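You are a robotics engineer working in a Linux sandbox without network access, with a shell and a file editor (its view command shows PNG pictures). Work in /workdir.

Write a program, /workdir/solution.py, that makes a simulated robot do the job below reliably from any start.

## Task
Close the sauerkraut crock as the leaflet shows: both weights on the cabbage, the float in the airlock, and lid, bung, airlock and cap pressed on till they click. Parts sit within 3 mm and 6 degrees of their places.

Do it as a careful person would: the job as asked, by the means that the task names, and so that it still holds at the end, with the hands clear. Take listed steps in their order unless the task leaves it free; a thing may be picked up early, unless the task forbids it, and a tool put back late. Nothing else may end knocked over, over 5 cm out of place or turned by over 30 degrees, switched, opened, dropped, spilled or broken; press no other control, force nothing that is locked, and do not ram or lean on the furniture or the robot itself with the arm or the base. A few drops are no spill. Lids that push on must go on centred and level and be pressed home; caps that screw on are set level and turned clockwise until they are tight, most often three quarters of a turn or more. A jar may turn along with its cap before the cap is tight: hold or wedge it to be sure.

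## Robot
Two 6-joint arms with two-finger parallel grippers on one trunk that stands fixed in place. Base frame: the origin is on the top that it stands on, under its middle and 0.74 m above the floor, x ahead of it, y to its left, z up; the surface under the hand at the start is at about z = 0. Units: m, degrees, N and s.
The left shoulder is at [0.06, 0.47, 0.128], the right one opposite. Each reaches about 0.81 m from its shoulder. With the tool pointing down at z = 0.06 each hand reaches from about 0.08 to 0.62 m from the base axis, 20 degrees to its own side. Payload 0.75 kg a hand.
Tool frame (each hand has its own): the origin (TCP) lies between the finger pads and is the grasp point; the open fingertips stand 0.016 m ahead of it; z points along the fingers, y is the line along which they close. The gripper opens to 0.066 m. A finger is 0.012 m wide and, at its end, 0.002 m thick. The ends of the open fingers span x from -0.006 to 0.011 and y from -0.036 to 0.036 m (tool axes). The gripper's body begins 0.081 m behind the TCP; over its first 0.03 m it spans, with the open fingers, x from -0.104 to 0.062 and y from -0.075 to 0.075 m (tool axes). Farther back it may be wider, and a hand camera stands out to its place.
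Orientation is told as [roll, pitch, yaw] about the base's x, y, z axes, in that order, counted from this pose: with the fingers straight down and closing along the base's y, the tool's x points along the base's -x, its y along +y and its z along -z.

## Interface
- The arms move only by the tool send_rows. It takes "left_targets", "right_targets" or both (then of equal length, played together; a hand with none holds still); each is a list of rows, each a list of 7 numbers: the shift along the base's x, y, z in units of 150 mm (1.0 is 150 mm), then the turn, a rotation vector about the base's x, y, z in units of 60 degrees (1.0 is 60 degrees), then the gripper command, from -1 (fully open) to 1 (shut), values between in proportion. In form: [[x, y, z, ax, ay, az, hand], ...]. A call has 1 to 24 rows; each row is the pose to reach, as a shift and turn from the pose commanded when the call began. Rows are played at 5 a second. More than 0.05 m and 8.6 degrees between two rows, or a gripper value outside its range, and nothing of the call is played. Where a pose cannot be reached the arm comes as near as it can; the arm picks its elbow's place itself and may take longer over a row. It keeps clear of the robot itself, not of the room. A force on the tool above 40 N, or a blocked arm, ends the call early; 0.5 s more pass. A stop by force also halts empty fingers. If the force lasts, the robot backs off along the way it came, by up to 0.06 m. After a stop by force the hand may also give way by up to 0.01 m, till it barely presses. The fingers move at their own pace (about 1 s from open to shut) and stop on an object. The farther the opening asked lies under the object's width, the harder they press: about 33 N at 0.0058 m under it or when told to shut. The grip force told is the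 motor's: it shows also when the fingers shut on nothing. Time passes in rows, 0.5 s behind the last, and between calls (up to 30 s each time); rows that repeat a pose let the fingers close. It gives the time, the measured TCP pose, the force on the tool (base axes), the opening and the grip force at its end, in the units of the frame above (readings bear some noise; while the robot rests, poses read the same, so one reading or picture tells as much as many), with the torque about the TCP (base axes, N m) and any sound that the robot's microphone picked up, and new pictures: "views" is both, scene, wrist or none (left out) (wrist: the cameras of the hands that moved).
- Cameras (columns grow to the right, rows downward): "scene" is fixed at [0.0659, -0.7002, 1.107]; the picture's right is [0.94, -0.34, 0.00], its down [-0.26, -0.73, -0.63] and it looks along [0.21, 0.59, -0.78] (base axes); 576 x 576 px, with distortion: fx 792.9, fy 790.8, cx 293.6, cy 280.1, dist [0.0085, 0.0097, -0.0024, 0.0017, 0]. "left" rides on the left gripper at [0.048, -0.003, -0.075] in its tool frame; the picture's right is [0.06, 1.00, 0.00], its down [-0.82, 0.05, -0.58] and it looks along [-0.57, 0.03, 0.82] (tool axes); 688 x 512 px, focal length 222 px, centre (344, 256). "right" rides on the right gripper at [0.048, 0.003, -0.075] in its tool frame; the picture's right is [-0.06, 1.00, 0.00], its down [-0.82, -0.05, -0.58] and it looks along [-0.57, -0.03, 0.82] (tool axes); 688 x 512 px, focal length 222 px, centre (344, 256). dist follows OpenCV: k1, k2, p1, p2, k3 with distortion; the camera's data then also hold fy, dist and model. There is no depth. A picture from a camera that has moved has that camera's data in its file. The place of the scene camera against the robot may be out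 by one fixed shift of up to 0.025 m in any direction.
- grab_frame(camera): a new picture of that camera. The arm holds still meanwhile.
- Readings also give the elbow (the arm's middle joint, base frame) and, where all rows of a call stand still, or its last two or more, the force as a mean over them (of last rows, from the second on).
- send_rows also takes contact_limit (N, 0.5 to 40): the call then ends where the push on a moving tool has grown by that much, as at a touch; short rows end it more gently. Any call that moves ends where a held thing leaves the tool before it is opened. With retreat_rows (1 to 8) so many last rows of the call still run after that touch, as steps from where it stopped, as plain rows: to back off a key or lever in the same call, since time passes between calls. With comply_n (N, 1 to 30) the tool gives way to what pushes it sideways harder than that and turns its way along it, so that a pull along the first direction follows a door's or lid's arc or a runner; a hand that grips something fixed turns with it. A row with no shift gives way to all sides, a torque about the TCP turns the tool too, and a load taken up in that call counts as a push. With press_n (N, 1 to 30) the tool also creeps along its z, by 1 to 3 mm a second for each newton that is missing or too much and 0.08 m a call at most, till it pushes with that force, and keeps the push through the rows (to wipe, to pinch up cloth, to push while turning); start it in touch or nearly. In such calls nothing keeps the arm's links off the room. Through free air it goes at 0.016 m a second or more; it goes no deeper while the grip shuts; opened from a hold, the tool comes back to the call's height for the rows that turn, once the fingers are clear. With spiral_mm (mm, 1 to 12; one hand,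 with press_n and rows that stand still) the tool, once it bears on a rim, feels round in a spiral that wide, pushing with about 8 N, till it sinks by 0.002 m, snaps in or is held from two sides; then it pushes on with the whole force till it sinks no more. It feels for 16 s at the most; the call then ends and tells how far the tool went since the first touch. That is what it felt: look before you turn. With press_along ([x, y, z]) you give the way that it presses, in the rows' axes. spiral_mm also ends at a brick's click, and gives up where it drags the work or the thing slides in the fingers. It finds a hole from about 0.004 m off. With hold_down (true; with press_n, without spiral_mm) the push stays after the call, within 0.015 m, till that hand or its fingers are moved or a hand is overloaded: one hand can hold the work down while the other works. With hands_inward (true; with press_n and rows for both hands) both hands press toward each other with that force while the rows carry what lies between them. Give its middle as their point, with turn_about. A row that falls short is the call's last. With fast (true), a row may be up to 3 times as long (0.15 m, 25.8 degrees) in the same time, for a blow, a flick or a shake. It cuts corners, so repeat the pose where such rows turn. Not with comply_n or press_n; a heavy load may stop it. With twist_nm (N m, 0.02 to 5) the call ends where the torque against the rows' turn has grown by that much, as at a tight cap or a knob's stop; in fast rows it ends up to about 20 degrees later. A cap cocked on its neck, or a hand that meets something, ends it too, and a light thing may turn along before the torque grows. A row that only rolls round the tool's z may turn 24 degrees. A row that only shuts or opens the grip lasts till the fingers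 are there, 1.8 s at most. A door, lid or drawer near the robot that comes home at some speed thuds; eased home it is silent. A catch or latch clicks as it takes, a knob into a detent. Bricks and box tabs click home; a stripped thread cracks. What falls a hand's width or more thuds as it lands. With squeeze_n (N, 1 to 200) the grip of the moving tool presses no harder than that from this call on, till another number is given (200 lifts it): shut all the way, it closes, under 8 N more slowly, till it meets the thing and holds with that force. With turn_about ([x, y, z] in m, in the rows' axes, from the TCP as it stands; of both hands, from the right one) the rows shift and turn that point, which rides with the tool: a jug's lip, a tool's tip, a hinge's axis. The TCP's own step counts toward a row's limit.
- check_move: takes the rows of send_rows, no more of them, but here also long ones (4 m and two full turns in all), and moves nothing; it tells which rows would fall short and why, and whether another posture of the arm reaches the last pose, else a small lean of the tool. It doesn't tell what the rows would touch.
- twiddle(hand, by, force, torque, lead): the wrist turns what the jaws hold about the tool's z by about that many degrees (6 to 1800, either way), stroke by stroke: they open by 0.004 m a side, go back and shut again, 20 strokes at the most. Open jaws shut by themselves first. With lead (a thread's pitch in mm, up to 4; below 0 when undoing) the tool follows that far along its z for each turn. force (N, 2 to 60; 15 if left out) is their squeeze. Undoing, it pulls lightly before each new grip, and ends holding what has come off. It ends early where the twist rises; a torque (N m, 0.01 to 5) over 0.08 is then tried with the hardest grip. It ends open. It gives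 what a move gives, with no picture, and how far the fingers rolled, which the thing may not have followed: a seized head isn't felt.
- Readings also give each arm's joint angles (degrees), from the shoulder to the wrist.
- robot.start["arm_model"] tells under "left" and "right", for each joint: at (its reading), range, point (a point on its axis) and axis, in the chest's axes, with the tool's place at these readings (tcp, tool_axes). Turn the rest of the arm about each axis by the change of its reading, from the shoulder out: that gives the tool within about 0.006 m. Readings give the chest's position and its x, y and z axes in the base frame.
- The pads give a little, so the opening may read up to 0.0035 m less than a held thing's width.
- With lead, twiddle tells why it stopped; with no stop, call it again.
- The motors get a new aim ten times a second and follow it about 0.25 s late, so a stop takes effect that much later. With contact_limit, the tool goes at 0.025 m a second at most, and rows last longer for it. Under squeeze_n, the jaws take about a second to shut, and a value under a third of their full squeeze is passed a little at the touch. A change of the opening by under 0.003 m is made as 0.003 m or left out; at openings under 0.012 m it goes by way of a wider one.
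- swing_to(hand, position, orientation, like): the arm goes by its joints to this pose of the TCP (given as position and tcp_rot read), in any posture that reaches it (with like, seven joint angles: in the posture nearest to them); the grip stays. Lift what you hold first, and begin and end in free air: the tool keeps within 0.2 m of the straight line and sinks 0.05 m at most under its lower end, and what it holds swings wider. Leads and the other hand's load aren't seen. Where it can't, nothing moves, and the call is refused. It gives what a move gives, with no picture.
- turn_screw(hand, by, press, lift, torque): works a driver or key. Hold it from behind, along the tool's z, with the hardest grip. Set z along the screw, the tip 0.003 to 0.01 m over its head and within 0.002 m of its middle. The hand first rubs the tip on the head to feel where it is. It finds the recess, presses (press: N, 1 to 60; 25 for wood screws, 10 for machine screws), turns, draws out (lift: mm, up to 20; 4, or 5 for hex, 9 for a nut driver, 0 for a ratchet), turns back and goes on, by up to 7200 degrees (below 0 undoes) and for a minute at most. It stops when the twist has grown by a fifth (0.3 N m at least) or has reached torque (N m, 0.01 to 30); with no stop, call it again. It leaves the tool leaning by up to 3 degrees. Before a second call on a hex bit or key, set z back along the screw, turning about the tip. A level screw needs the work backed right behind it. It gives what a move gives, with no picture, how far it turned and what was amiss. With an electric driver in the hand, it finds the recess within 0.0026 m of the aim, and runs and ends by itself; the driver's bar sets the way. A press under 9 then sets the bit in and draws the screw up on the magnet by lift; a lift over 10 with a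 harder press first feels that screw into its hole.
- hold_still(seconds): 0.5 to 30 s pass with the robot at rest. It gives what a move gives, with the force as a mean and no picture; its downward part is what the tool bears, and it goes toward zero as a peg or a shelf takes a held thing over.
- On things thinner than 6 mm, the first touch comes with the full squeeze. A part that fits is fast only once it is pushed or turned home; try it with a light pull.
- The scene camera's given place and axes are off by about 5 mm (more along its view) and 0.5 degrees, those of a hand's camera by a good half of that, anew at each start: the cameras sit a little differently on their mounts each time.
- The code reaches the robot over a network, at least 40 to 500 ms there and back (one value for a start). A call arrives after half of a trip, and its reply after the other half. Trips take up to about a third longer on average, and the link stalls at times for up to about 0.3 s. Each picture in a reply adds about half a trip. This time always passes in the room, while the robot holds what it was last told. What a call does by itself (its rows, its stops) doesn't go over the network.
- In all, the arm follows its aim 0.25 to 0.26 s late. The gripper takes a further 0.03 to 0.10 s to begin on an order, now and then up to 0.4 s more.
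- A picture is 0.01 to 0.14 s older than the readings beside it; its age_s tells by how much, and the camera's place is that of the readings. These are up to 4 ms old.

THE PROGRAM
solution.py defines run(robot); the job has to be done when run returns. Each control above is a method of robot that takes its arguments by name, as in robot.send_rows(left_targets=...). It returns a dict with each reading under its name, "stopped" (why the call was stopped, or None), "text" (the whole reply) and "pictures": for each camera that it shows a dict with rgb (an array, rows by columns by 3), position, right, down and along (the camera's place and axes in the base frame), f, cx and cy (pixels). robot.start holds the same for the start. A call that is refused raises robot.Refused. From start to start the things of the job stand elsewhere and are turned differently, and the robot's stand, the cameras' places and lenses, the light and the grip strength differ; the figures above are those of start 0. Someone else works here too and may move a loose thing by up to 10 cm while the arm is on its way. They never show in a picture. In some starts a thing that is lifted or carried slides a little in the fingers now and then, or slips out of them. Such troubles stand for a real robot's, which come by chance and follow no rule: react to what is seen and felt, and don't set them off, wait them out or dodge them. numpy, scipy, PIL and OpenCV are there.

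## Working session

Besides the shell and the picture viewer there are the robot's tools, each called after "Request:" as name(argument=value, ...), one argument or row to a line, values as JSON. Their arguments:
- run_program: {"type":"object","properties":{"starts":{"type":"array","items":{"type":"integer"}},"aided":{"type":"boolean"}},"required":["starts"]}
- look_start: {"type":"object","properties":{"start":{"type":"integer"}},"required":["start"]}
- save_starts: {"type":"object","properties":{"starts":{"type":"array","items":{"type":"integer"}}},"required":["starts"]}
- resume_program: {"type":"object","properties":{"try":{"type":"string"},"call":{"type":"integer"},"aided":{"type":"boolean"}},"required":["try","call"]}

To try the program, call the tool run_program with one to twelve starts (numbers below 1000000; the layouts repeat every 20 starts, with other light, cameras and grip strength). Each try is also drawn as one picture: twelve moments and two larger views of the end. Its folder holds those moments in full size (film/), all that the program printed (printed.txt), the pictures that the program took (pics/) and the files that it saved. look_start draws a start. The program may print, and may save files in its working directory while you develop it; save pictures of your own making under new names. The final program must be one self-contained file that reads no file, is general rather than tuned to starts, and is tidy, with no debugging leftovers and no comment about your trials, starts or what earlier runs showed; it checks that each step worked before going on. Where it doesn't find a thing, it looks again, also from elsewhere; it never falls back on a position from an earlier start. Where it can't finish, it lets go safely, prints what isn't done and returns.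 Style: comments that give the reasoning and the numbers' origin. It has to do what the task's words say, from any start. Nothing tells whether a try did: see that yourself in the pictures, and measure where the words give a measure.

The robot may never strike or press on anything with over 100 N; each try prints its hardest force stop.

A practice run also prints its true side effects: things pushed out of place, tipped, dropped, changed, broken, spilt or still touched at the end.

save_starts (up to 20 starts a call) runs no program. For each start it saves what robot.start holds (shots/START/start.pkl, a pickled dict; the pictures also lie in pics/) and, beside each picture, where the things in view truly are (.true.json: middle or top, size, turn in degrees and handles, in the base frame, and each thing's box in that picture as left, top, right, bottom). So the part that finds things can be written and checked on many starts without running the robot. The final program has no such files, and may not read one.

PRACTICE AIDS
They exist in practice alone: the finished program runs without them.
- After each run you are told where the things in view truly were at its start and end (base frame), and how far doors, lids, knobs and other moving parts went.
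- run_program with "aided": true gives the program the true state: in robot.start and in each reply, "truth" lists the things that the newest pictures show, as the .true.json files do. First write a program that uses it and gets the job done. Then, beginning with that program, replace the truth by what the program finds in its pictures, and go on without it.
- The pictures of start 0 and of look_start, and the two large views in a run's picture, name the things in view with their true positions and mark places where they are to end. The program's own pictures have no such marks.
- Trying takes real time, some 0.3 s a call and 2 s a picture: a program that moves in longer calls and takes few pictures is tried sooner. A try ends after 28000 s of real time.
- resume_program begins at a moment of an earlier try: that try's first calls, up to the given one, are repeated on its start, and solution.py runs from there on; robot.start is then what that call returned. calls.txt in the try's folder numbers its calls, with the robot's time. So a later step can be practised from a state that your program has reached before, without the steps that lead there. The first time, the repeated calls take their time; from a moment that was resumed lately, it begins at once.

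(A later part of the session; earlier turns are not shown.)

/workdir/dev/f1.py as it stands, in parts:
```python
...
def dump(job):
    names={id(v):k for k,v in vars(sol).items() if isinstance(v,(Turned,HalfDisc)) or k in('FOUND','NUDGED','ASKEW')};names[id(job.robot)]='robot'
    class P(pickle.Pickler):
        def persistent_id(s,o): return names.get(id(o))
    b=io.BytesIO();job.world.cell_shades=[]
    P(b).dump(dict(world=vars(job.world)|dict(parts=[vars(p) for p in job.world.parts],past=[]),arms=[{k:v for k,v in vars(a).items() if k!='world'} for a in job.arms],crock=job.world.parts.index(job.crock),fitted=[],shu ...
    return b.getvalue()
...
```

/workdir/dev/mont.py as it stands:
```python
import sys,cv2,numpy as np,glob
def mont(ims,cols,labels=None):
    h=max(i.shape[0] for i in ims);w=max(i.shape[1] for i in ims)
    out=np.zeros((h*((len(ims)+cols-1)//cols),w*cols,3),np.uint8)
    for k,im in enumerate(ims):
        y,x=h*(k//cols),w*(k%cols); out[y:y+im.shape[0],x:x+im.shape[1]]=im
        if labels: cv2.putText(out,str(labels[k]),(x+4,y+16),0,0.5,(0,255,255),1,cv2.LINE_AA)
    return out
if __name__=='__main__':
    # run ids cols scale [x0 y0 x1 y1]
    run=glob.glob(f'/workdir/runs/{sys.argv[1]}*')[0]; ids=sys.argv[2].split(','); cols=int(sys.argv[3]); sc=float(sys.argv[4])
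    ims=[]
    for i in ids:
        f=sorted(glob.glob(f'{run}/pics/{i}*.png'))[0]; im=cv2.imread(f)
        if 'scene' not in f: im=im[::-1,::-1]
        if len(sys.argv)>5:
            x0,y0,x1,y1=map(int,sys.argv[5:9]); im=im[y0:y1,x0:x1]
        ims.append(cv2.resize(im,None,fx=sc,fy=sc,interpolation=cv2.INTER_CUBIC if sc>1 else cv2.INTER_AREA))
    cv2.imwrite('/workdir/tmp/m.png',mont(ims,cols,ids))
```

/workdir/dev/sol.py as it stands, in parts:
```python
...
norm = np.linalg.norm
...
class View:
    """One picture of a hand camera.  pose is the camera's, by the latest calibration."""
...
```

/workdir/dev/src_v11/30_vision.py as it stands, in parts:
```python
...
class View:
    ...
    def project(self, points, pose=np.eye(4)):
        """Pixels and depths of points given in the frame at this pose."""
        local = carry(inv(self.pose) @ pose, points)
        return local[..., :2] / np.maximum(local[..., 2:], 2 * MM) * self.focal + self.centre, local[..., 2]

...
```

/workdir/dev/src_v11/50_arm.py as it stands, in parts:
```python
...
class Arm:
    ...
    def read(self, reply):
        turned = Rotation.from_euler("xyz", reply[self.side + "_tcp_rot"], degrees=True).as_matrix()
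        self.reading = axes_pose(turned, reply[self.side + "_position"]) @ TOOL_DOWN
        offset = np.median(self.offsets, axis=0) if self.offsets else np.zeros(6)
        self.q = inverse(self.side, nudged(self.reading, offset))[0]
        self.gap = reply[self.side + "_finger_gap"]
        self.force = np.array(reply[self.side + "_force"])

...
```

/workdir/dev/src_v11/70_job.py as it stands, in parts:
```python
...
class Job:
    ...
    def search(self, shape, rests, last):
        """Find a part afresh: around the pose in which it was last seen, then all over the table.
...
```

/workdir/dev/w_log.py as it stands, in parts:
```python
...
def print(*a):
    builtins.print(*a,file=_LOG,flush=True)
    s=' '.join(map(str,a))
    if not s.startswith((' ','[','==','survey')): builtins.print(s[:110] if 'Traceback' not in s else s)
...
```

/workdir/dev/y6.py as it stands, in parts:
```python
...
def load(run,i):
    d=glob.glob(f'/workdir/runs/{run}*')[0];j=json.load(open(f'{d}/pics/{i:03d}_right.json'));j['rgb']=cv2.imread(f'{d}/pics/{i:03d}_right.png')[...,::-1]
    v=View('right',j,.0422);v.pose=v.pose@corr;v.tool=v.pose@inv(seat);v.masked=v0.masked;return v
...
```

```bash
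cd /workdir/dev; cmp sol.py ../runs/054_start512/solution.py && cmp sol.py ../solution.py && echo same; cat > y13.py <<'E'
import sys,glob,json,cv2,numpy as np
from mont import mont
from sol import *
C={512:(.292,-.023),513:(.22,-.06),514:(.182,-.097),515:(.32,.044),516:(.308,-.076),517:(.478,-.013),518:(.414,.117),519:(.359,-.086),520:(.341,.085),521:(.27,-.017),522:(.193,.019),523:(.178,.088)}
ims=[[],[],[]];labs=[[],[],[]]
for s,c in C.items():
    rows=[]
    for f in sorted(glob.glob(f'/workdir/runs/054_start{s}/pics/*.png')):
        if 'scene' in f: continue
        j=json.load(open(f[:-4]+'.json'));im=cv2.imread(f);j['rgb']=im[...,::-1];side=f[:-4].split('_')[-1]
        v=View(side,j,.066);t=v.read_tool[:3,3]
        if norm(t[:2]-c)<.045: rows.append((int(f.split('/')[-1][:3]),round(t[2]*1e3),v,im))
    print(s,[r[:2] for r in rows])
E
python y13.py
```

```text
same
512 [(65, 207), (72, 173), (93, 174), (112, 209), (121, 176), (138, 176), (160, 211), (166, 182), (182, 208), (201, 237), (208, 205), (230, 228), (250, 269), (257, 234), (280, 247), (302, 312), (310, 278), (327, 295), (347, 288), (354, 258), (379, 283)]
513 [(34, 281), (66, 208), (75, 172), (103, 174), (123, 204), (130, 173), (151, 177), (175, 213), (181, 181), (199, 211), (219, 235), (226, 200), (247, 223), (269, 275), (277, 240), (304, 255), (324, 310), (331, 276), (347, 290), (377, 287), (384, 252), (409, 277)]
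514 [(34, 279), (66, 208), (73, 174), (96, 179), (115, 214), (121, 178), (137, 188), (159, 208), (165, 180), (185, 211), (202, 239), (209, 205), (226, 228), (246, 260), (256, 226), (282, 238), (300, 314), (308, 277), (326, 293), (343, 289), (348, 257), (367, 280)]
515 [(63, 209), (72, 176), (92, 177), (112, 207), (120, 172), (139, 175), (187, 210), (193, 178), (221, 206), (240, 235), (247, 202), (267, 227), (312, 266), (321, 229), (342, 247), (374, 307), (380, 277), (393, 292), (409, 292), (416, 259), (432, 284)]
516 [(65, 205), (73, 179), (89, 180), (111, 206), (122, 178), (139, 176), (172, 212), (180, 180), (201, 212), (218, 238), (226, 205), (249, 227), (297, 276), (303, 244), (324, 260), (341, 314), (347, 279), (362, 296), (378, 291), (385, 257), (405, 282)]
517 [(67, 210), (74, 177), (91, 174), (113, 208), (119, 176), (141, 175), (164, 205), (171, 170), (188, 201), (211, 236), (218, 199), (247, 228), (268, 266), (274, 232), (293, 245), (311, 302), (318, 270), (338, 288), (357, 282), (364, 249), (383, 274)]
518 [(64, 210), (71, 178), (87, 181), (106, 206), (112, 175), (131, 179), (152, 220), (158, 185), (182, 214), (198, 241), (205, 206), (226, 226), (280, 279), (289, 242), (310, 262), (328, 314), (336, 280), (351, 300), (373, 293), (379, 264), (407, 293)]
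519 [(95, 215), (99, 190), (122, 179), (146, 214), (156, 178), (181, 177), (204, 210), (212, 179), (239, 212), (257, 234), (266, 200), (288, 224), (334, 268), (341, 235), (362, 253), (381, 315), (387, 279), (399, 292), (421, 287), (428, 253), (446, 278)]
520 [(65, 213), (74, 177), (92, 181), (112, 210), (120, 176), (137, 181), (160, 214), (169, 179), (188, 207), (209, 237), (217, 205), (242, 229), (263, 262), (269, 229), (291, 247), (312, 313), (318, 281), (332, 298), (351, 293), (357, 258), (373, 279)]
521 [(67, 212), (75, 178), (92, 179), (113, 211), (119, 177), (136, 178), (160, 212), (165, 181), (193, 213), (215, 239), (223, 203), (246, 230), (295, 277), (301, 244), (321, 262), (339, 313), (345, 280), (361, 296), (377, 292), (383, 257), (402, 281)]
522 [(80, 213), (86, 180), (101, 182), (122, 210), (128, 175), (145, 177), (169, 211), (177, 177), (195, 208), (216, 241), (223, 209), (242, 233), (262, 277), (269, 242), (296, 255), (317, 315), (324, 280), (340, 299), (359, 290), (365, 258), (387, 280)]
523 [(13, 281), (92, 204), (99, 173), (122, 179), (142, 207), (151, 173), (169, 179), (189, 214), (196, 176), (215, 200), (238, 233), (244, 200), (270, 226), (318, 273), (324, 239), (352, 253), (371, 311), (377, 279), (393, 294), (412, 285), (418, 252), (441, 275)]
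```

```bash
cd /workdir/dev; python - <<'E'
s=open('y13.py').read()
s=s[:s.index("    print(s,[r")]+'''    rows=[r for r in rows if r[0]>45]
    for k,(i,z,R) in enumerate([(5,.118,.085),(17,.22,.04),(20,.22,.05)]):
        n,_,v,im=rows[i];p,d=v.project(np.array([[*c,z]]));r=v.focal*R/d[0]
        M=np.array([[-130/r,0,130+130/r*p[0,0]],[0,-130/r,130+130/r*p[0,1]]])
        ims[k].append(cv2.warpAffine(im,M,(260,260),flags=cv2.INTER_CUBIC));labs[k].append(f'{s}:{n}')
cv2.imwrite('/workdir/tmp/m.png',mont(ims[0],4,labs[0]));cv2.imwrite('/workdir/tmp/m2.png',mont(ims[1]+ims[2],6,labs[1]+labs[2]))
'''
open('y13.py','w').write(s)
E
python y13.py
```

```text
(no output)
```

View /workdir/tmp/m.png

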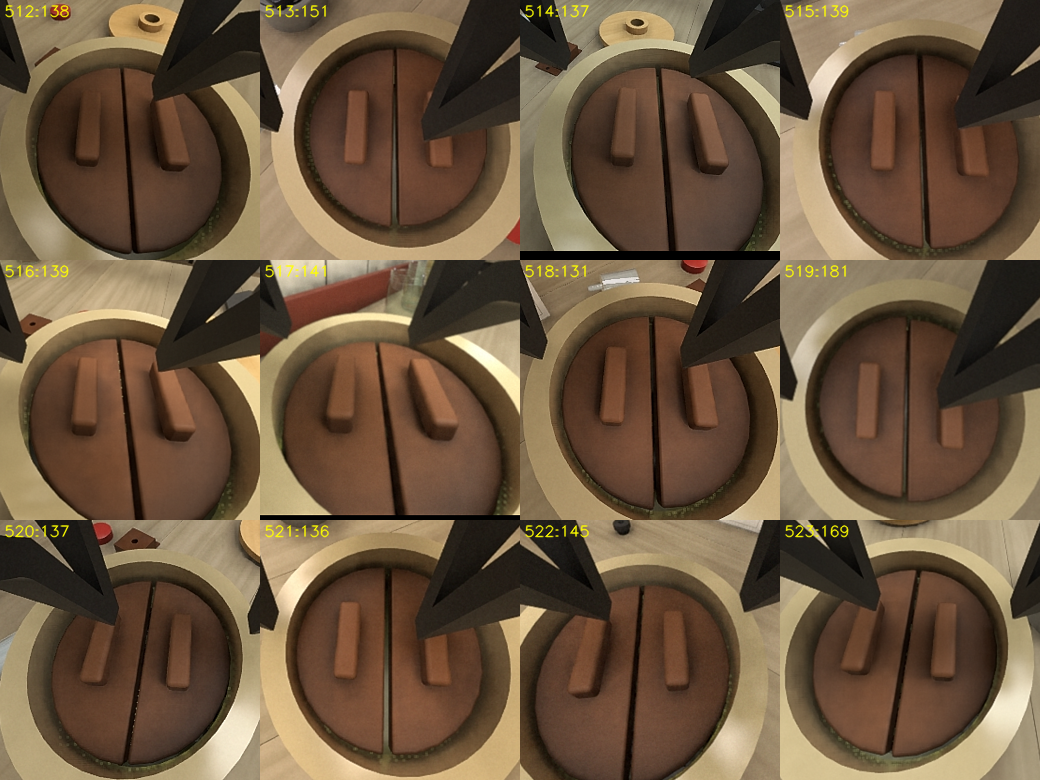

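View /workdir/tmp/m2.png

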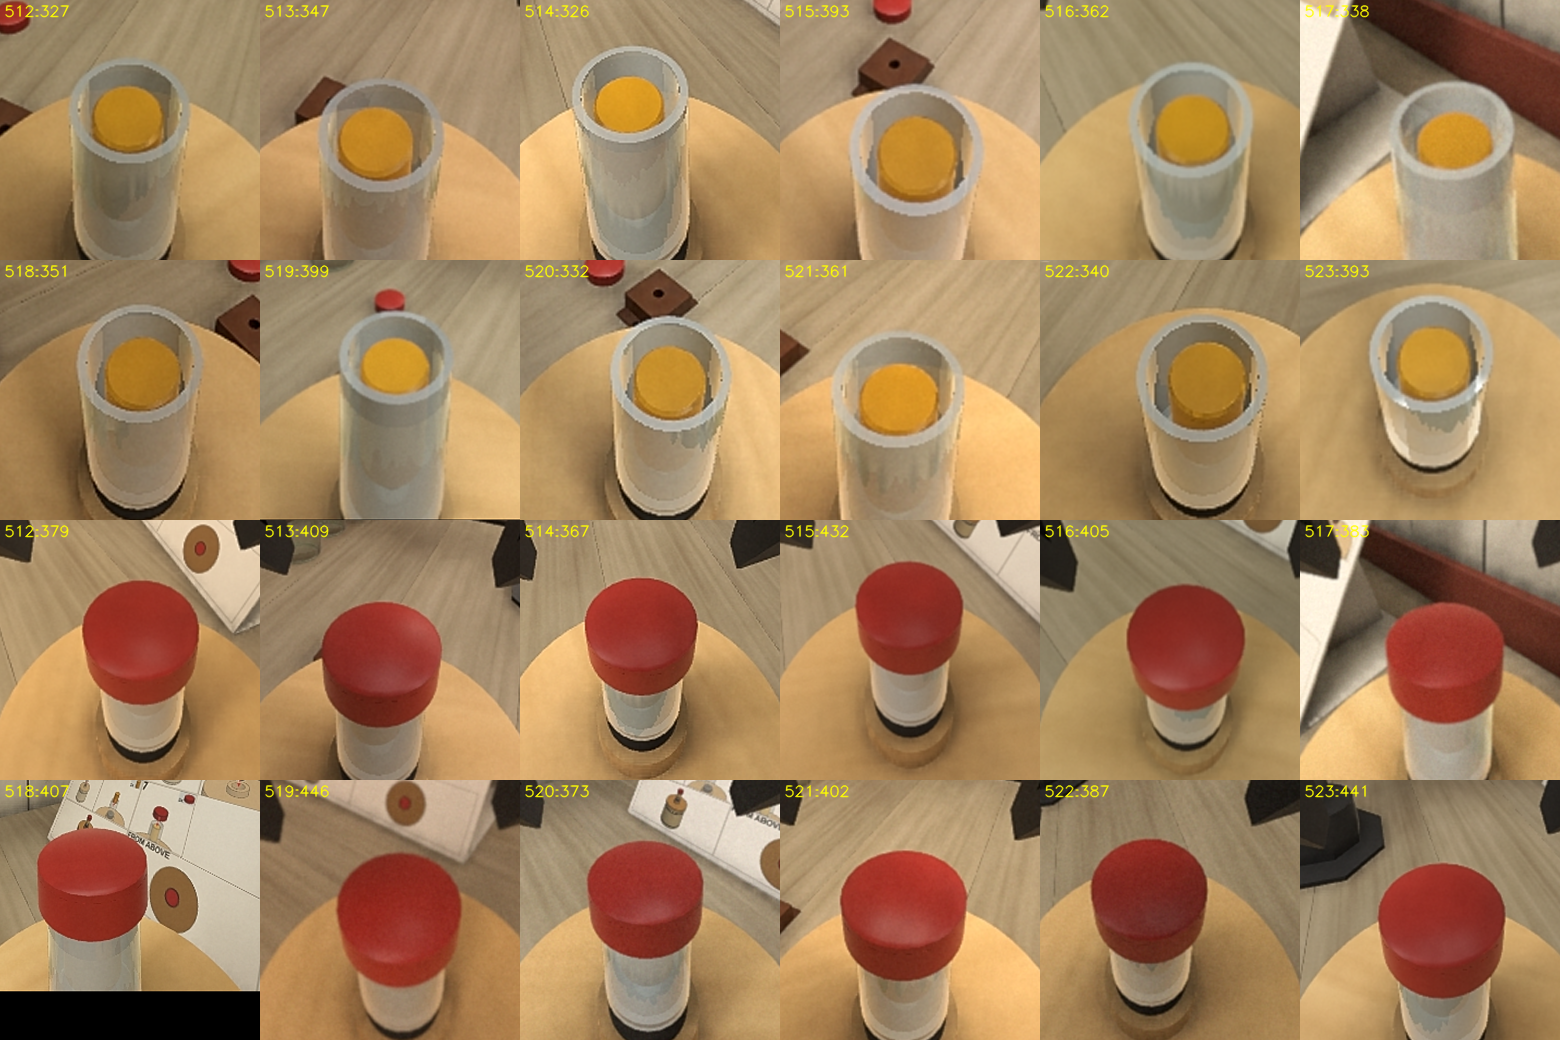

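Request:
run_program(
  starts=[524,525,526,527,528,529,530,531,534,537,538,540],
)

```text
start 524: the program ran to its end; ended at 585 s after 337 calls; force stops 0; side effects: none; picture: runs/055_start524/film.png
truly, at the start (base frame, m): sauerkraut crock middle [0.33, 0.027, 0.068], turned 93.0 degrees; crock weight middle [0.255, 0.352, 0.016], turned -55.0 degrees; crock weight middle [0.343, 0.228, 0.016], turned -10.0 degrees; airlock float middle [0.476, 0.178, 0.018], turned 129.0 degrees; crock lid middle [0.236, -0.205, 0.018], turned -124.0 degrees; rubber bung middle [0.174, -0.002, 0.013], turned 107.0 degrees; airlock cup middle [0.434, -0.35, 0.019], turned -71.0 degrees; mason jar middle [0.65, -0.34, 0.063], turned -99.0 degrees
truly, at the end (base frame, m): sauerkraut crock middle [0.33, 0.027, 0.068], turned 93.0 degrees; airlock float middle [0.329, 0.027, 0.207], turned 109.0 degrees; crock lid middle [0.33, 0.027, 0.145], turned -124.0 degrees; rubber bung middle [0.33, 0.027, 0.162], turned 97.0 degrees; airlock cup middle [0.33, 0.027, 0.192], turned -109.0 degrees; airlock cap middle [0.33, 0.027, 0.226], turned 50.0 degrees; canning jar middle [0.65, -0.57, 0.083], turned -77.0 degrees; mason jar middle [0.662, -0.45, 0.063], turned -88.0 degrees; mason jar middle [0.65, -0.34, 0.063], turned -99.0 degrees; leaflet middle [0.635, 0.276, 0.133], turned -91.0 degrees
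The crock is closed.

start 525: the program ran to its end; ended at 731 s after 357 calls; force stops 0; side effects: none; picture: runs/055_start525/film.png
truly, at the start (base frame, m): sauerkraut crock middle [0.214, -0.028, 0.068], turned 102.0 degrees; crock weight middle [0.163, 0.198, 0.016], turned -136.0 degrees; crock weight middle [0.303, 0.23, 0.016], turned 121.0 degrees; airlock float middle [0.412, 0.247, 0.018], turned 37.0 degrees; crock lid middle [0.1, -0.273, 0.018], turned -104.0 degrees; rubber bung middle [0.266, 0.367, 0.013], turned -29.0 degrees; airlock cup middle [0.353, 0.095, 0.019], turned 88.0 degrees; airlock cap middle [0.365, -0.251, 0.008], turned 169.0 degrees; leaflet middle [0.585, 0.292, 0.133], turned -84.0 degrees; mason jar middle [0.6, -0.29, 0.063], turned -99.0 degrees
truly, at the end (base frame, m): sauerkraut crock middle [0.214, -0.028, 0.068], turned 102.0 degrees; airlock float middle [0.214, -0.029, 0.207], turned 0.0 degrees; crock lid middle [0.214, -0.028, 0.145], turned 6.0 degrees; rubber bung middle [0.214, -0.028, 0.162], turned -75.0 degrees; airlock cup middle [0.214, -0.028, 0.192], turned 102.0 degrees; airlock cap middle [0.214, -0.028, 0.226], turned -152.0 degrees; canning jar middle [0.6, -0.52, 0.083], turned -77.0 degrees; leaflet middle [0.585, 0.292, 0.133], turned -84.0 degrees; mason jar middle [0.612, -0.4, 0.063], turned -88.0 degrees; mason jar middle [0.6, -0.29, 0.063], turned -99.0 degrees
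Setback: the weight isn't where it was
Setback: the right arm was stopped: stopped in row 8 (right hand): the held thing left the tool; the commanded pose is now the measured one
The crock is closed.

start 526: the program ran to its end; ended at 599 s after 339 calls; force stops 0; side effects: none; picture: runs/055_start526/film.png
truly, at the start (base frame, m): sauerkraut crock middle [0.197, -0.115, 0.068], turned 8.0 degrees; crock weight middle [0.262, 0.123, 0.016], turned -159.0 degrees; crock weight middle [0.396, 0.298, 0.016], turned 32.0 degrees; airlock float middle [0.216, 0.296, 0.018], turned -71.0 degrees; crock lid middle [0.504, -0.1, 0.018], turned -88.0 degrees; rubber bung middle [0.41, 0.147, 0.013], turned 26.0 degrees; airlock cup middle [0.351, -0.008, 0.019], turned 129.0 degrees; airlock cap middle [0.262, -0.404, 0.008], turned 9.0 degrees; leaflet middle [0.591, 0.225, 0.133], turned -93.0 degrees; mason jar middle [0.6, -0.39, 0.063], turned -99.0 degrees
truly, at the end (base frame, m): sauerkraut crock middle [0.197, -0.115, 0.068], turned 8.0 degrees; airlock float middle [0.197, -0.116, 0.207], turned 128.0 degrees; crock lid middle [0.197, -0.115, 0.145], turned -58.0 degrees; rubber bung middle [0.197, -0.115, 0.162], turned -2.0 degrees; airlock cup middle [0.197, -0.115, 0.192], turned -110.0 degrees; airlock cap middle [0.197, -0.115, 0.226], turned 78.0 degrees; mason jar middle [0.6, -0.39, 0.063], turned -99.0 degrees; mason jar middle [0.612, -0.5, 0.063], turned -88.0 degrees; canning jar middle [0.6, -0.62, 0.083], turned -77.0 degrees; leaflet middle [0.591, 0.225, 0.133], turned -93.0 degrees
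The crock is closed.

start 527: the program ran to its end; ended at 545 s after 331 calls; force stops 0; side effects: none; picture: runs/055_start527/film.png
truly, at the start (base frame, m): sauerkraut crock middle [0.25, -0.009, 0.068], turned 88.0 degrees; crock weight middle [0.091, 0.176, 0.016], turned 110.0 degrees; crock weight middle [0.247, 0.158, 0.016], turned -89.0 degrees; airlock float middle [0.313, 0.348, 0.018], turned 78.0 degrees; crock lid middle [0.127, -0.258, 0.018], turned 152.0 degrees; rubber bung middle [0.404, 0.103, 0.013], turned -37.0 degrees; airlock cup middle [0.49, -0.147, 0.019], turned 9.0 degrees; airlock cap middle [0.3, -0.357, 0.008], turned 121.0 degrees; leaflet middle [0.565, 0.197, 0.133], turned -86.0 degrees; mason jar middle [0.6, -0.39, 0.063], turned -99.0 degrees
truly, at the end (base frame, m): sauerkraut crock middle [0.25, -0.009, 0.068], turned 88.0 degrees; airlock float middle [0.247, -0.01, 0.207], turned 36.0 degrees; crock lid middle [0.25, -0.009, 0.145], turned 155.0 degrees; rubber bung middle [0.25, -0.009, 0.162], turned -57.0 degrees; airlock cup middle [0.25, -0.009, 0.192], turned -132.0 degrees; airlock cap middle [0.25, -0.009, 0.226], turned 171.0 degrees; mason jar middle [0.6, -0.39, 0.063], turned -99.0 degrees; mason jar middle [0.612, -0.5, 0.063], turned -88.0 degrees; canning jar middle [0.6, -0.62, 0.083], turned -77.0 degrees; leaflet middle [0.565, 0.197, 0.133], turned -86.0 degrees
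The crock is closed.

start 528: the program ran to its end; ended at 677 s after 382 calls; force stops 0; side effects: none; picture: runs/055_start528/film.png
truly, at the start (base frame, m): sauerkraut crock middle [0.384, 0.288, 0.068], turned 9.0 degrees; crock weight middle [0.404, 0.476, 0.016], turned -137.0 degrees; crock weight middle [0.422, 0.037, 0.016], turned 179.0 degrees; airlock float middle [0.186, 0.329, 0.018], turned 172.0 degrees; crock lid middle [0.271, -0.227, 0.018], turned 114.0 degrees; rubber bung middle [0.31, 0.11, 0.013], turned 156.0 degrees; airlock cup middle [0.649, -0.094, 0.019], turned -128.0 degrees; airlock cap middle [0.482, -0.25, 0.008], turned -82.0 degrees; leaflet middle [0.661, 0.323, 0.133], turned -92.0 degrees
truly, at the end (base frame, m): sauerkraut crock middle [0.384, 0.288, 0.068], turned 9.0 degrees; crock lid middle [0.384, 0.288, 0.145], turned 54.0 degrees; rubber bung middle [0.384, 0.288, 0.162], turned -173.0 degrees; airlock cup middle [0.384, 0.288, 0.192], turned 160.0 degrees; airlock cap middle [0.384, 0.288, 0.226], turned 69.0 degrees; leaflet middle [0.661, 0.323, 0.133], turned -92.0 degrees; canning jar middle [0.7, -0.52, 0.083], turned -77.0 degrees
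The crock is closed.

start 529: the program ran to its end; ended at 658 s after 370 calls; force stops 0; side effects: none; picture: runs/055_start529/film.png
truly, at the start (base frame, m): sauerkraut crock middle [0.342, 0.059, 0.068], turned -137.0 degrees; crock weight middle [0.421, 0.485, 0.016], turned 19.0 degrees; crock weight middle [0.433, 0.272, 0.016], turned 138.0 degrees; airlock float middle [0.242, 0.302, 0.018], turned 48.0 degrees; crock lid middle [0.206, -0.252, 0.018], turned -166.0 degrees; rubber bung middle [0.3, 0.303, 0.013], turned 153.0 degrees; airlock cup middle [0.544, -0.005, 0.019], turned 177.0 degrees; airlock cap middle [0.479, -0.235, 0.008], turned -173.0 degrees
truly, at the end (base frame, m): sauerkraut crock middle [0.342, 0.058, 0.068], turned -137.0 degrees; airlock float middle [0.342, 0.058, 0.207], turned 47.0 degrees; crock lid middle [0.342, 0.058, 0.145], turned 43.0 degrees; rubber bung middle [0.342, 0.058, 0.162], turned 125.0 degrees; airlock cup middle [0.342, 0.058, 0.192], turned 164.0 degrees; airlock cap middle [0.342, 0.058, 0.226], turned 106.0 degrees; canning jar middle [0.7, -0.52, 0.083], turned -77.0 degrees; leaflet middle [0.709, 0.335, 0.133], turned -89.0 degrees
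The crock is closed.

start 530: the program ran to its end; ended at 571 s after 345 calls; force stops 0; side effects: none; picture: runs/055_start530/film.png
truly, at the start (base frame, m): sauerkraut crock middle [0.266, 0.075, 0.068], turned 145.0 degrees; crock weight middle [0.175, 0.305, 0.016], turned -144.0 degrees; crock weight middle [0.398, 0.267, 0.016], turned 142.0 degrees; airlock float middle [0.459, 0.384, 0.018], turned -153.0 degrees; crock lid middle [0.223, -0.205, 0.018], turned -164.0 degrees; rubber bung middle [0.395, 0.412, 0.013], turned 153.0 degrees; airlock cup middle [0.504, 0.038, 0.019], turned 60.0 degrees; airlock cap middle [0.474, -0.21, 0.008], turned 110.0 degrees; leaflet middle [0.615, 0.376, 0.133], turned -91.0 degrees; mason jar middle [0.65, -0.29, 0.063], turned -99.0 degrees
truly, at the end (base frame, m): sauerkraut crock middle [0.266, 0.075, 0.068], turned 145.0 degrees; airlock float middle [0.265, 0.074, 0.207], turned 157.0 degrees; crock lid middle [0.266, 0.075, 0.145], turned -154.0 degrees; rubber bung middle [0.266, 0.075, 0.162], turned 74.0 degrees; airlock cup middle [0.266, 0.075, 0.192], turned -120.0 degrees; airlock cap middle [0.266, 0.075, 0.226], turned 150.0 degrees; leaflet middle [0.615, 0.376, 0.133], turned -91.0 degrees; canning jar middle [0.65, -0.52, 0.083], turned -77.0 degrees; mason jar middle [0.662, -0.4, 0.063], turned -88.0 degrees; mason jar middle [0.65, -0.29, 0.063], turned -99.0 degrees
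The crock is closed.

start 531: the program ran to its end; ended at 722 s after 356 calls; force stops 0; side effects: none; picture: runs/055_start531/film.png
truly, at the start (base frame, m): sauerkraut crock middle [0.31, -0.018, 0.068], turned -110.0 degrees; crock weight middle [0.267, 0.32, 0.016], turned -46.0 degrees; crock weight middle [0.397, 0.183, 0.016], turned 85.0 degrees; airlock float middle [0.546, 0.096, 0.018], turned 75.0 degrees; crock lid middle [0.286, -0.238, 0.018], turned -178.0 degrees; rubber bung middle [0.402, 0.483, 0.013], turned 152.0 degrees; airlock cup middle [0.681, -0.159, 0.019], turned 68.0 degrees; airlock cap middle [0.424, -0.185, 0.008], turned 15.0 degrees; leaflet middle [0.684, 0.322, 0.133], turned -89.0 degrees
truly, at the end (base frame, m): sauerkraut crock middle [0.31, -0.018, 0.068], turned -110.0 degrees; airlock float middle [0.31, -0.019, 0.207], turned 43.0 degrees; crock lid middle [0.31, -0.018, 0.145], turned -167.0 degrees; rubber bung middle [0.31, -0.018, 0.162], turned 82.0 degrees; airlock cup middle [0.31, -0.018, 0.192], turned -166.0 degrees; airlock cap middle [0.31, -0.018, 0.226], turned 35.0 degrees; leaflet middle [0.684, 0.322, 0.133], turned -89.0 degrees; canning jar middle [0.7, -0.52, 0.083], turned -77.0 degrees
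The crock is closed.

start 534: the program ran to its end; ended at 538 s after 325 calls; force stops 0; side effects: none; picture: runs/055_start534/film.png
truly, at the start (base frame, m): sauerkraut crock middle [0.182, -0.097, 0.068], turned -19.0 degrees; crock weight middle [0.366, -0.053, 0.016], turned 20.0 degrees; crock weight middle [0.396, 0.081, 0.016], turned -100.0 degrees; airlock float middle [0.093, 0.229, 0.018], turned 139.0 degrees; crock lid middle [0.293, -0.337, 0.018], turned 53.0 degrees; rubber bung middle [0.243, 0.126, 0.013], turned 48.0 degrees; airlock cup middle [0.517, -0.256, 0.019], turned -90.0 degrees; airlock cap middle [0.512, -0.126, 0.008], turned -64.0 degrees; mason jar middle [0.6, -0.39, 0.063], turned -99.0 degrees; mason jar middle [0.612, -0.5, 0.063], turned -88.0 degrees; canning jar middle [0.6, -0.62, 0.083], turned -77.0 degrees; leaflet middle [0.57, 0.139, 0.133], turned -89.0 degrees
truly, at the end (base frame, m): sauerkraut crock middle [0.182, -0.097, 0.068], turned -19.0 degrees; crock weight middle [0.153, -0.108, 0.114], turned 109.0 degrees; crock weight middle [0.213, -0.087, 0.114], turned -71.0 degrees; crock lid middle [0.182, -0.097, 0.145], turned 95.0 degrees; rubber bung middle [0.182, -0.097, 0.162], turned 48.0 degrees; airlock cup middle [0.182, -0.097, 0.192], turned -99.0 degrees; airlock cap middle [0.182, -0.097, 0.226], turned -24.0 degrees; mason jar middle [0.6, -0.39, 0.063], turned -99.0 degrees; mason jar middle [0.612, -0.5, 0.063], turned -88.0 degrees; canning jar middle [0.6, -0.62, 0.083], turned -77.0 degrees; leaflet middle [0.57, 0.139, 0.133], turned -89.0 degrees
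The crock is closed.

start 537: the program ran to its end; ended at 602 s after 354 calls; force stops 0; side effects: none; picture: runs/055_start537/film.png
truly, at the start (base frame, m): sauerkraut crock middle [0.478, -0.013, 0.068], turned -19.0 degrees; crock weight middle [0.178, 0.296, 0.016], turned -121.0 degrees; crock weight middle [0.225, 0.461, 0.016], turned 108.0 degrees; airlock float middle [0.277, 0.185, 0.018], turned 140.0 degrees; crock lid middle [0.206, -0.224, 0.018], turned -100.0 degrees; rubber bung middle [0.325, 0.363, 0.013], turned 177.0 degrees; airlock cup middle [0.245, -0.034, 0.019], turned 130.0 degrees; airlock cap middle [0.456, -0.19, 0.008], turned -120.0 degrees; leaflet middle [0.528, 0.406, 0.133], turned -85.0 degrees; mason jar middle [0.6, -0.29, 0.063], turned -99.0 degrees; mason jar middle [0.612, -0.4, 0.063], turned -88.0 degrees
truly, at the end (base frame, m): sauerkraut crock middle [0.478, -0.013, 0.068], turned -19.0 degrees; crock lid middle [0.478, -0.013, 0.145], turned 91.0 degrees; rubber bung middle [0.478, -0.013, 0.162], turned 1.0 degrees; airlock cup middle [0.478, -0.013, 0.192], turned -138.0 degrees; airlock cap middle [0.478, -0.013, 0.226], turned 150.0 degrees; leaflet middle [0.528, 0.406, 0.133], turned -85.0 degrees; canning jar middle [0.6, -0.52, 0.083], turned -77.0 degrees; mason jar middle [0.612, -0.4, 0.063], turned -88.0 degrees; mason jar middle [0.6, -0.29, 0.063], turned -99.0 degrees
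The crock is closed.

start 538: the program ran to its end; ended at 734 s after 393 calls; force stops 0; side effects: none; picture: runs/055_start538/film.png
truly, at the start (base frame, m): sauerkraut crock middle [0.414, 0.117, 0.068], turned -14.0 degrees; crock weight middle [0.188, 0.153, 0.016], turned 126.0 degrees; crock weight middle [0.375, 0.315, 0.016], turned 37.0 degrees; airlock float middle [0.511, 0.379, 0.018], turned -77.0 degrees; crock lid middle [0.362, -0.13, 0.018], turned 159.0 degrees; rubber bung middle [0.398, 0.465, 0.013], turned -126.0 degrees; airlock cup middle [0.588, 0.031, 0.019], turned 69.0 degrees; airlock cap middle [0.555, -0.124, 0.008], turned 139.0 degrees; leaflet middle [0.68, 0.353, 0.133], turned -85.0 degrees
truly, at the end (base frame, m): sauerkraut crock middle [0.414, 0.117, 0.068], turned -14.0 degrees; crock lid middle [0.414, 0.117, 0.145], turned -145.0 degrees; rubber bung middle [0.414, 0.117, 0.162], turned -177.0 degrees; airlock cup middle [0.414, 0.117, 0.192], turned 128.0 degrees; airlock cap middle [0.414, 0.117, 0.226], turned -156.0 degrees; leaflet middle [0.68, 0.353, 0.133], turned -85.0 degrees; canning jar middle [0.7, -0.47, 0.083], turned -77.0 degrees
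Setback: the lid isn't where it was
The crock is closed.

start 540: the program ran to its end; ended at 688 s after 374 calls; force stops 0; side effects: none; picture: runs/055_start540/film.png
truly, at the start (base frame, m): sauerkraut crock middle [0.341, 0.085, 0.068], turned 61.0 degrees; crock weight middle [0.341, 0.34, 0.016], turned 21.0 degrees; crock weight middle [0.481, 0.449, 0.016], turned -11.0 degrees; airlock float middle [0.205, 0.469, 0.018], turned -35.0 degrees; crock lid middle [0.29, -0.219, 0.018], turned 116.0 degrees; rubber bung middle [0.361, 0.486, 0.013], turned -116.0 degrees; airlock cup middle [0.5, 0.171, 0.019], turned 73.0 degrees; airlock cap middle [0.568, -0.052, 0.008], turned -35.0 degrees; leaflet middle [0.69, 0.278, 0.133], turned -84.0 degrees
truly, at the end (base frame, m): sauerkraut crock middle [0.341, 0.085, 0.068], turned 61.0 degrees; airlock float middle [0.339, 0.084, 0.207], turned 122.0 degrees; crock lid middle [0.341, 0.085, 0.145], turned -17.0 degrees; rubber bung middle [0.341, 0.085, 0.162], turned -176.0 degrees; airlock cup middle [0.341, 0.085, 0.192], turned 7.0 degrees; airlock cap middle [0.341, 0.085, 0.226], turned 14.0 degrees; canning jar middle [0.7, -0.47, 0.083], turned -77.0 degrees
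Setback: the lid isn't where it was
Setback: the left arm was stopped: stopped in row 11 (left hand): the held thing left the tool; the commanded pose is now the measured one
The crock is closed.
```

```bash
cd /workdir/dev; cat > y14.py <<'E'
import glob,re,sys,numpy as np,pickle,os,cv2
np.set_printoptions(precision=1,suppress=True,linewidth=200)
out=[]
for f in sorted(sum([glob.glob(f'/workdir/runs/{p}*/detail.txt') for p in sys.argv[1:]],[])):
    t=open(f).read()
    if not os.path.exists(f[:-10]+'states.pkl') or 'sits float True' not in t: continue
    blk=[b for b in t.split('== ') if b.startswith('insert float')][-1]
    if 'sits float True' not in blk or 'Setback' in blk: continue
    looks=[int(x) for x in re.findall(r'\[(\d+)\] t\d+ look',blk)]
    L=pickle.load(open(f[:-10]+'log.pkl','rb'));S=pickle.load(open(f[:-10]+'states.pkl','rb'))
    def off(i):
        tr={x['name']:x for x in L[i][2].get('truth') or []}
        if 'airlock float' in tr and 'airlock cup' in tr: return (np.array(tr['airlock float']['centre'])-tr['airlock cup']['centre'])[:2]*1e3,tr['airlock float']['tilt']
        return np.full(2,np.nan),np.nan
    later=[off(i)[0] for i in range(looks[-1],len(L)) if L[i][2]['pictures'] and np.isfinite(off(i)[0]).all()]
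    low=[l for l in blk.split('\n') if l.startswith('   lower')]
    miss=lambda l:np.array(re.findall(r'\[(.*?)\]',l.split(' ang ')[0])[-1].split(),float)
    key=[k for k in S if k[0]==looks[-1]][0];st=S[key];pic=L[looks[-1]][2]['pictures'][key[1]]
    out.append(dict(run=f.split('/')[3],hover=off(looks[-2])[0],tilt=off(looks[-2])[1],m0=miss(low[0]),m1=miss(low[-1]),after=off(looks[-1])[0],end=later[-1] if later else np.full(2,np.nan),
       est=np.array(re.search(r'sits float True \[(.*?)\]',blk)[1].split(),float)[:2],st=st,pic=pic,lean=int(re.search(r'lean (\d+)',blk)[1])))
pickle.dump(out,open('/workdir/tmp/floats.pkl','wb'))
g=lambda k:np.array([o[k] for o in out])
pred=g('hover')-g('m0')[:,:2]+g('m1')[:,:2];ok=np.isfinite(pred+g('after')).all(1);print(len(out),ok.sum())
A=np.array([[o['st']['tool'][:2,1],[o['st']['tool'][1,1],-o['st']['tool'][0,1]]] for o in out])
for n,v in dict(vision=g('hover')-g('m0')[:,:2],motion=g('m1')[:,:2],pred=pred,after=g('after'),fall=g('after')-pred,cap=g('end')-g('after'),est=g('est')-g('after')).items():
    v=np.einsum('nij,nj->ni',A,v)[ok];print(f'{n:8s} across/along mean',v.mean(0).round(2).tolist(),'sd',v.std(0).round(2).tolist(),'r pct',np.percentile(np.hypot(*v.T),[50,90,97,100]))
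for i in np.argsort(-np.nan_to_num(np.hypot(*g('end').T)))[:10]: o=out[i];print(o['run'],'pred',pred[i],'tilt',o['tilt'],'after',o['after'],'end',o['end'],'est',o['est'],'lean',o['lean'])
E
python y14.py 028 029 030 031 032 033 035 036 037 039 051 052 053; sed -i 's/^C=.*/C=eval(sys.argv[2])/; s/054_start/{sys.argv[1]}_start/' y13.py; python y13.py 055 "{524:(.33,.027),525:(.214,-.028),526:(.197,-.115),527:(.25,-.009),528:(.384,.288),529:(.342,.058),530:(.266,.075),531:(.31,-.018),534:(.182,-.097),537:(.478,-.013),538:(.414,.117),540:(.341,.085)}"; python -c "
import cv2;m=cv2.imread('/workdir/tmp/m2.png');cv2.imwrite('/workdir/tmp/m2.png',m[:520])"
```

```text
Traceback (most recent call last):
  File "/workdir/dev/y14.py", line 10, in <module>
    L=pickle.load(open(f[:-10]+'log.pkl','rb'));S=pickle.load(open(f[:-10]+'states.pkl','rb'))
                  ~~~~^^^^^^^^^^^^^^^^^^^^^^^^
FileNotFoundError: [Errno 2] No such file or directory: '/workdir/runs/029_start365/log.pkl'
```

View /workdir/tmp/m2.png

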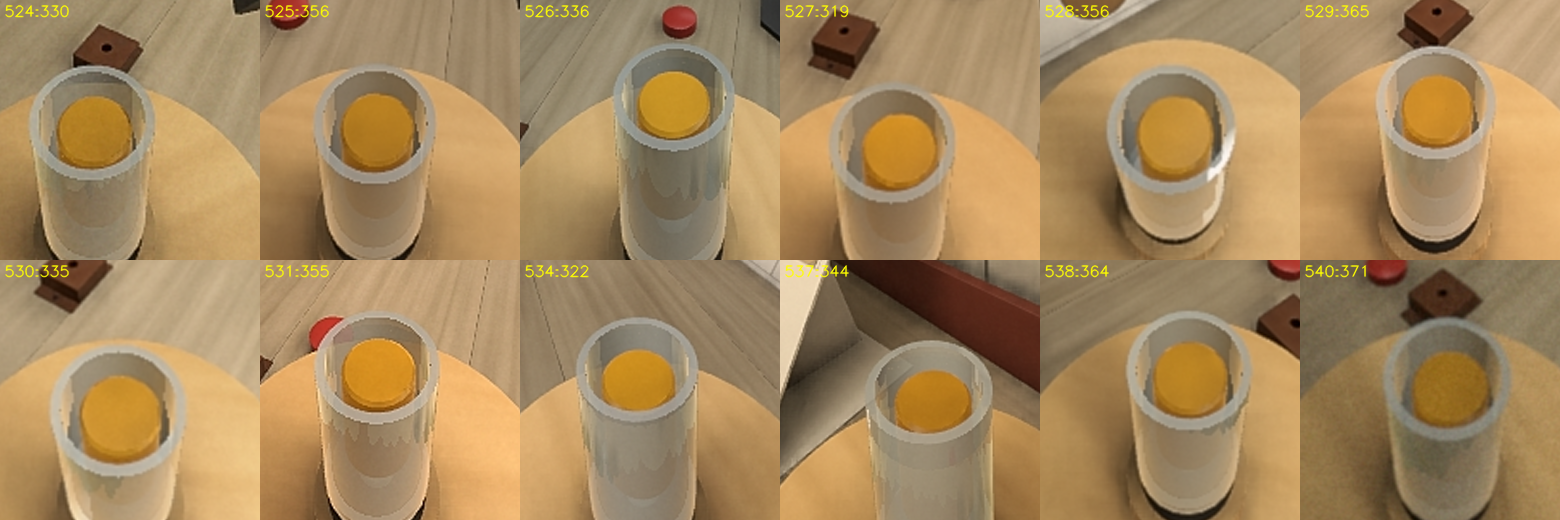

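```bash
cd /workdir/dev; ls; wc -l src/*.py; cmp sol.py ../solution.py && echo same
```

```text
a1.py
a2.py
a3.py
build.sh
c1.py
c2.py
c3.py
d1.py
d2.py
d3.py
d4.py
e1.py
e2.py
e3.py
e4.py
e5.py
e6.py
e7.py
e8.py
ed.py
eng.py
f1.py
f2.py
h1.py
h2.py
h3.py
hh.py
j1.py
j2.py
j3.py
j4.py
k1.py
k2.py
k3.py
k4.py
k5.py
k6.py
k7.py
k8.py
kin.py
kin0.py
lf.py
lg.sh
m1.py
m2.py
m3.py
m4.py
m5.py
m6.py
mont.py
ov.py
p1.py
plot.py
r1.py
r2.py
r3.py
replay.py
rp2.py
s1.py
s2.py
sn.py
sol.py
src
src_v1
src_v10
src_v11
src_v2
src_v3
src_v4
src_v5
src_v6
src_v7
src_v8
src_v9
sv.py
t1.py
t2.py
t3.py
t4.py
t5.py
t6.py
t7.py
t8.py
tl.py
u1.py
u10.py
u11.py
u12.py
u2.py
u3.py
u4.py
u5.py
u6.py
u7.py
u8.py
u9.py
unused.py
v1.py
v2.py
v3.py
v4.py
v5.py
v6.py
v7.py
w1.py
w10.py
w2.py
w3.py
w4.py
w5.py
w6.py
w7.py
w8.py
w9.py
w_bias.py
w_cm.py
w_drop.py
w_e3.py
w_e4.py
w_e5.py
w_e6.py
w_log.py
w_unsure.py
wend.py
wl.py
wl2.py
wt.py
x1.py
x2.py
x3.py
x4.py
x5.py
x6.py
x7.py
x8.py
x9.py
xlib.py
xlib2.py
y1.py
y10.py
y11.py
y12.py
y13.py
y14.py
y2.py
y2prep.py
y3.py
y4.py
y5.py
y6.py
y7.py
y8.py
y9.py
z1.py
z2.py
   207 src/10_geometry.py
   186 src/20_shapes.py
   281 src/30_vision.py
   309 src/40_world.py
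   190 src/50_arm.py
   181 src/60_plan.py
   572 src/70_job.py
  1926 total
same
```

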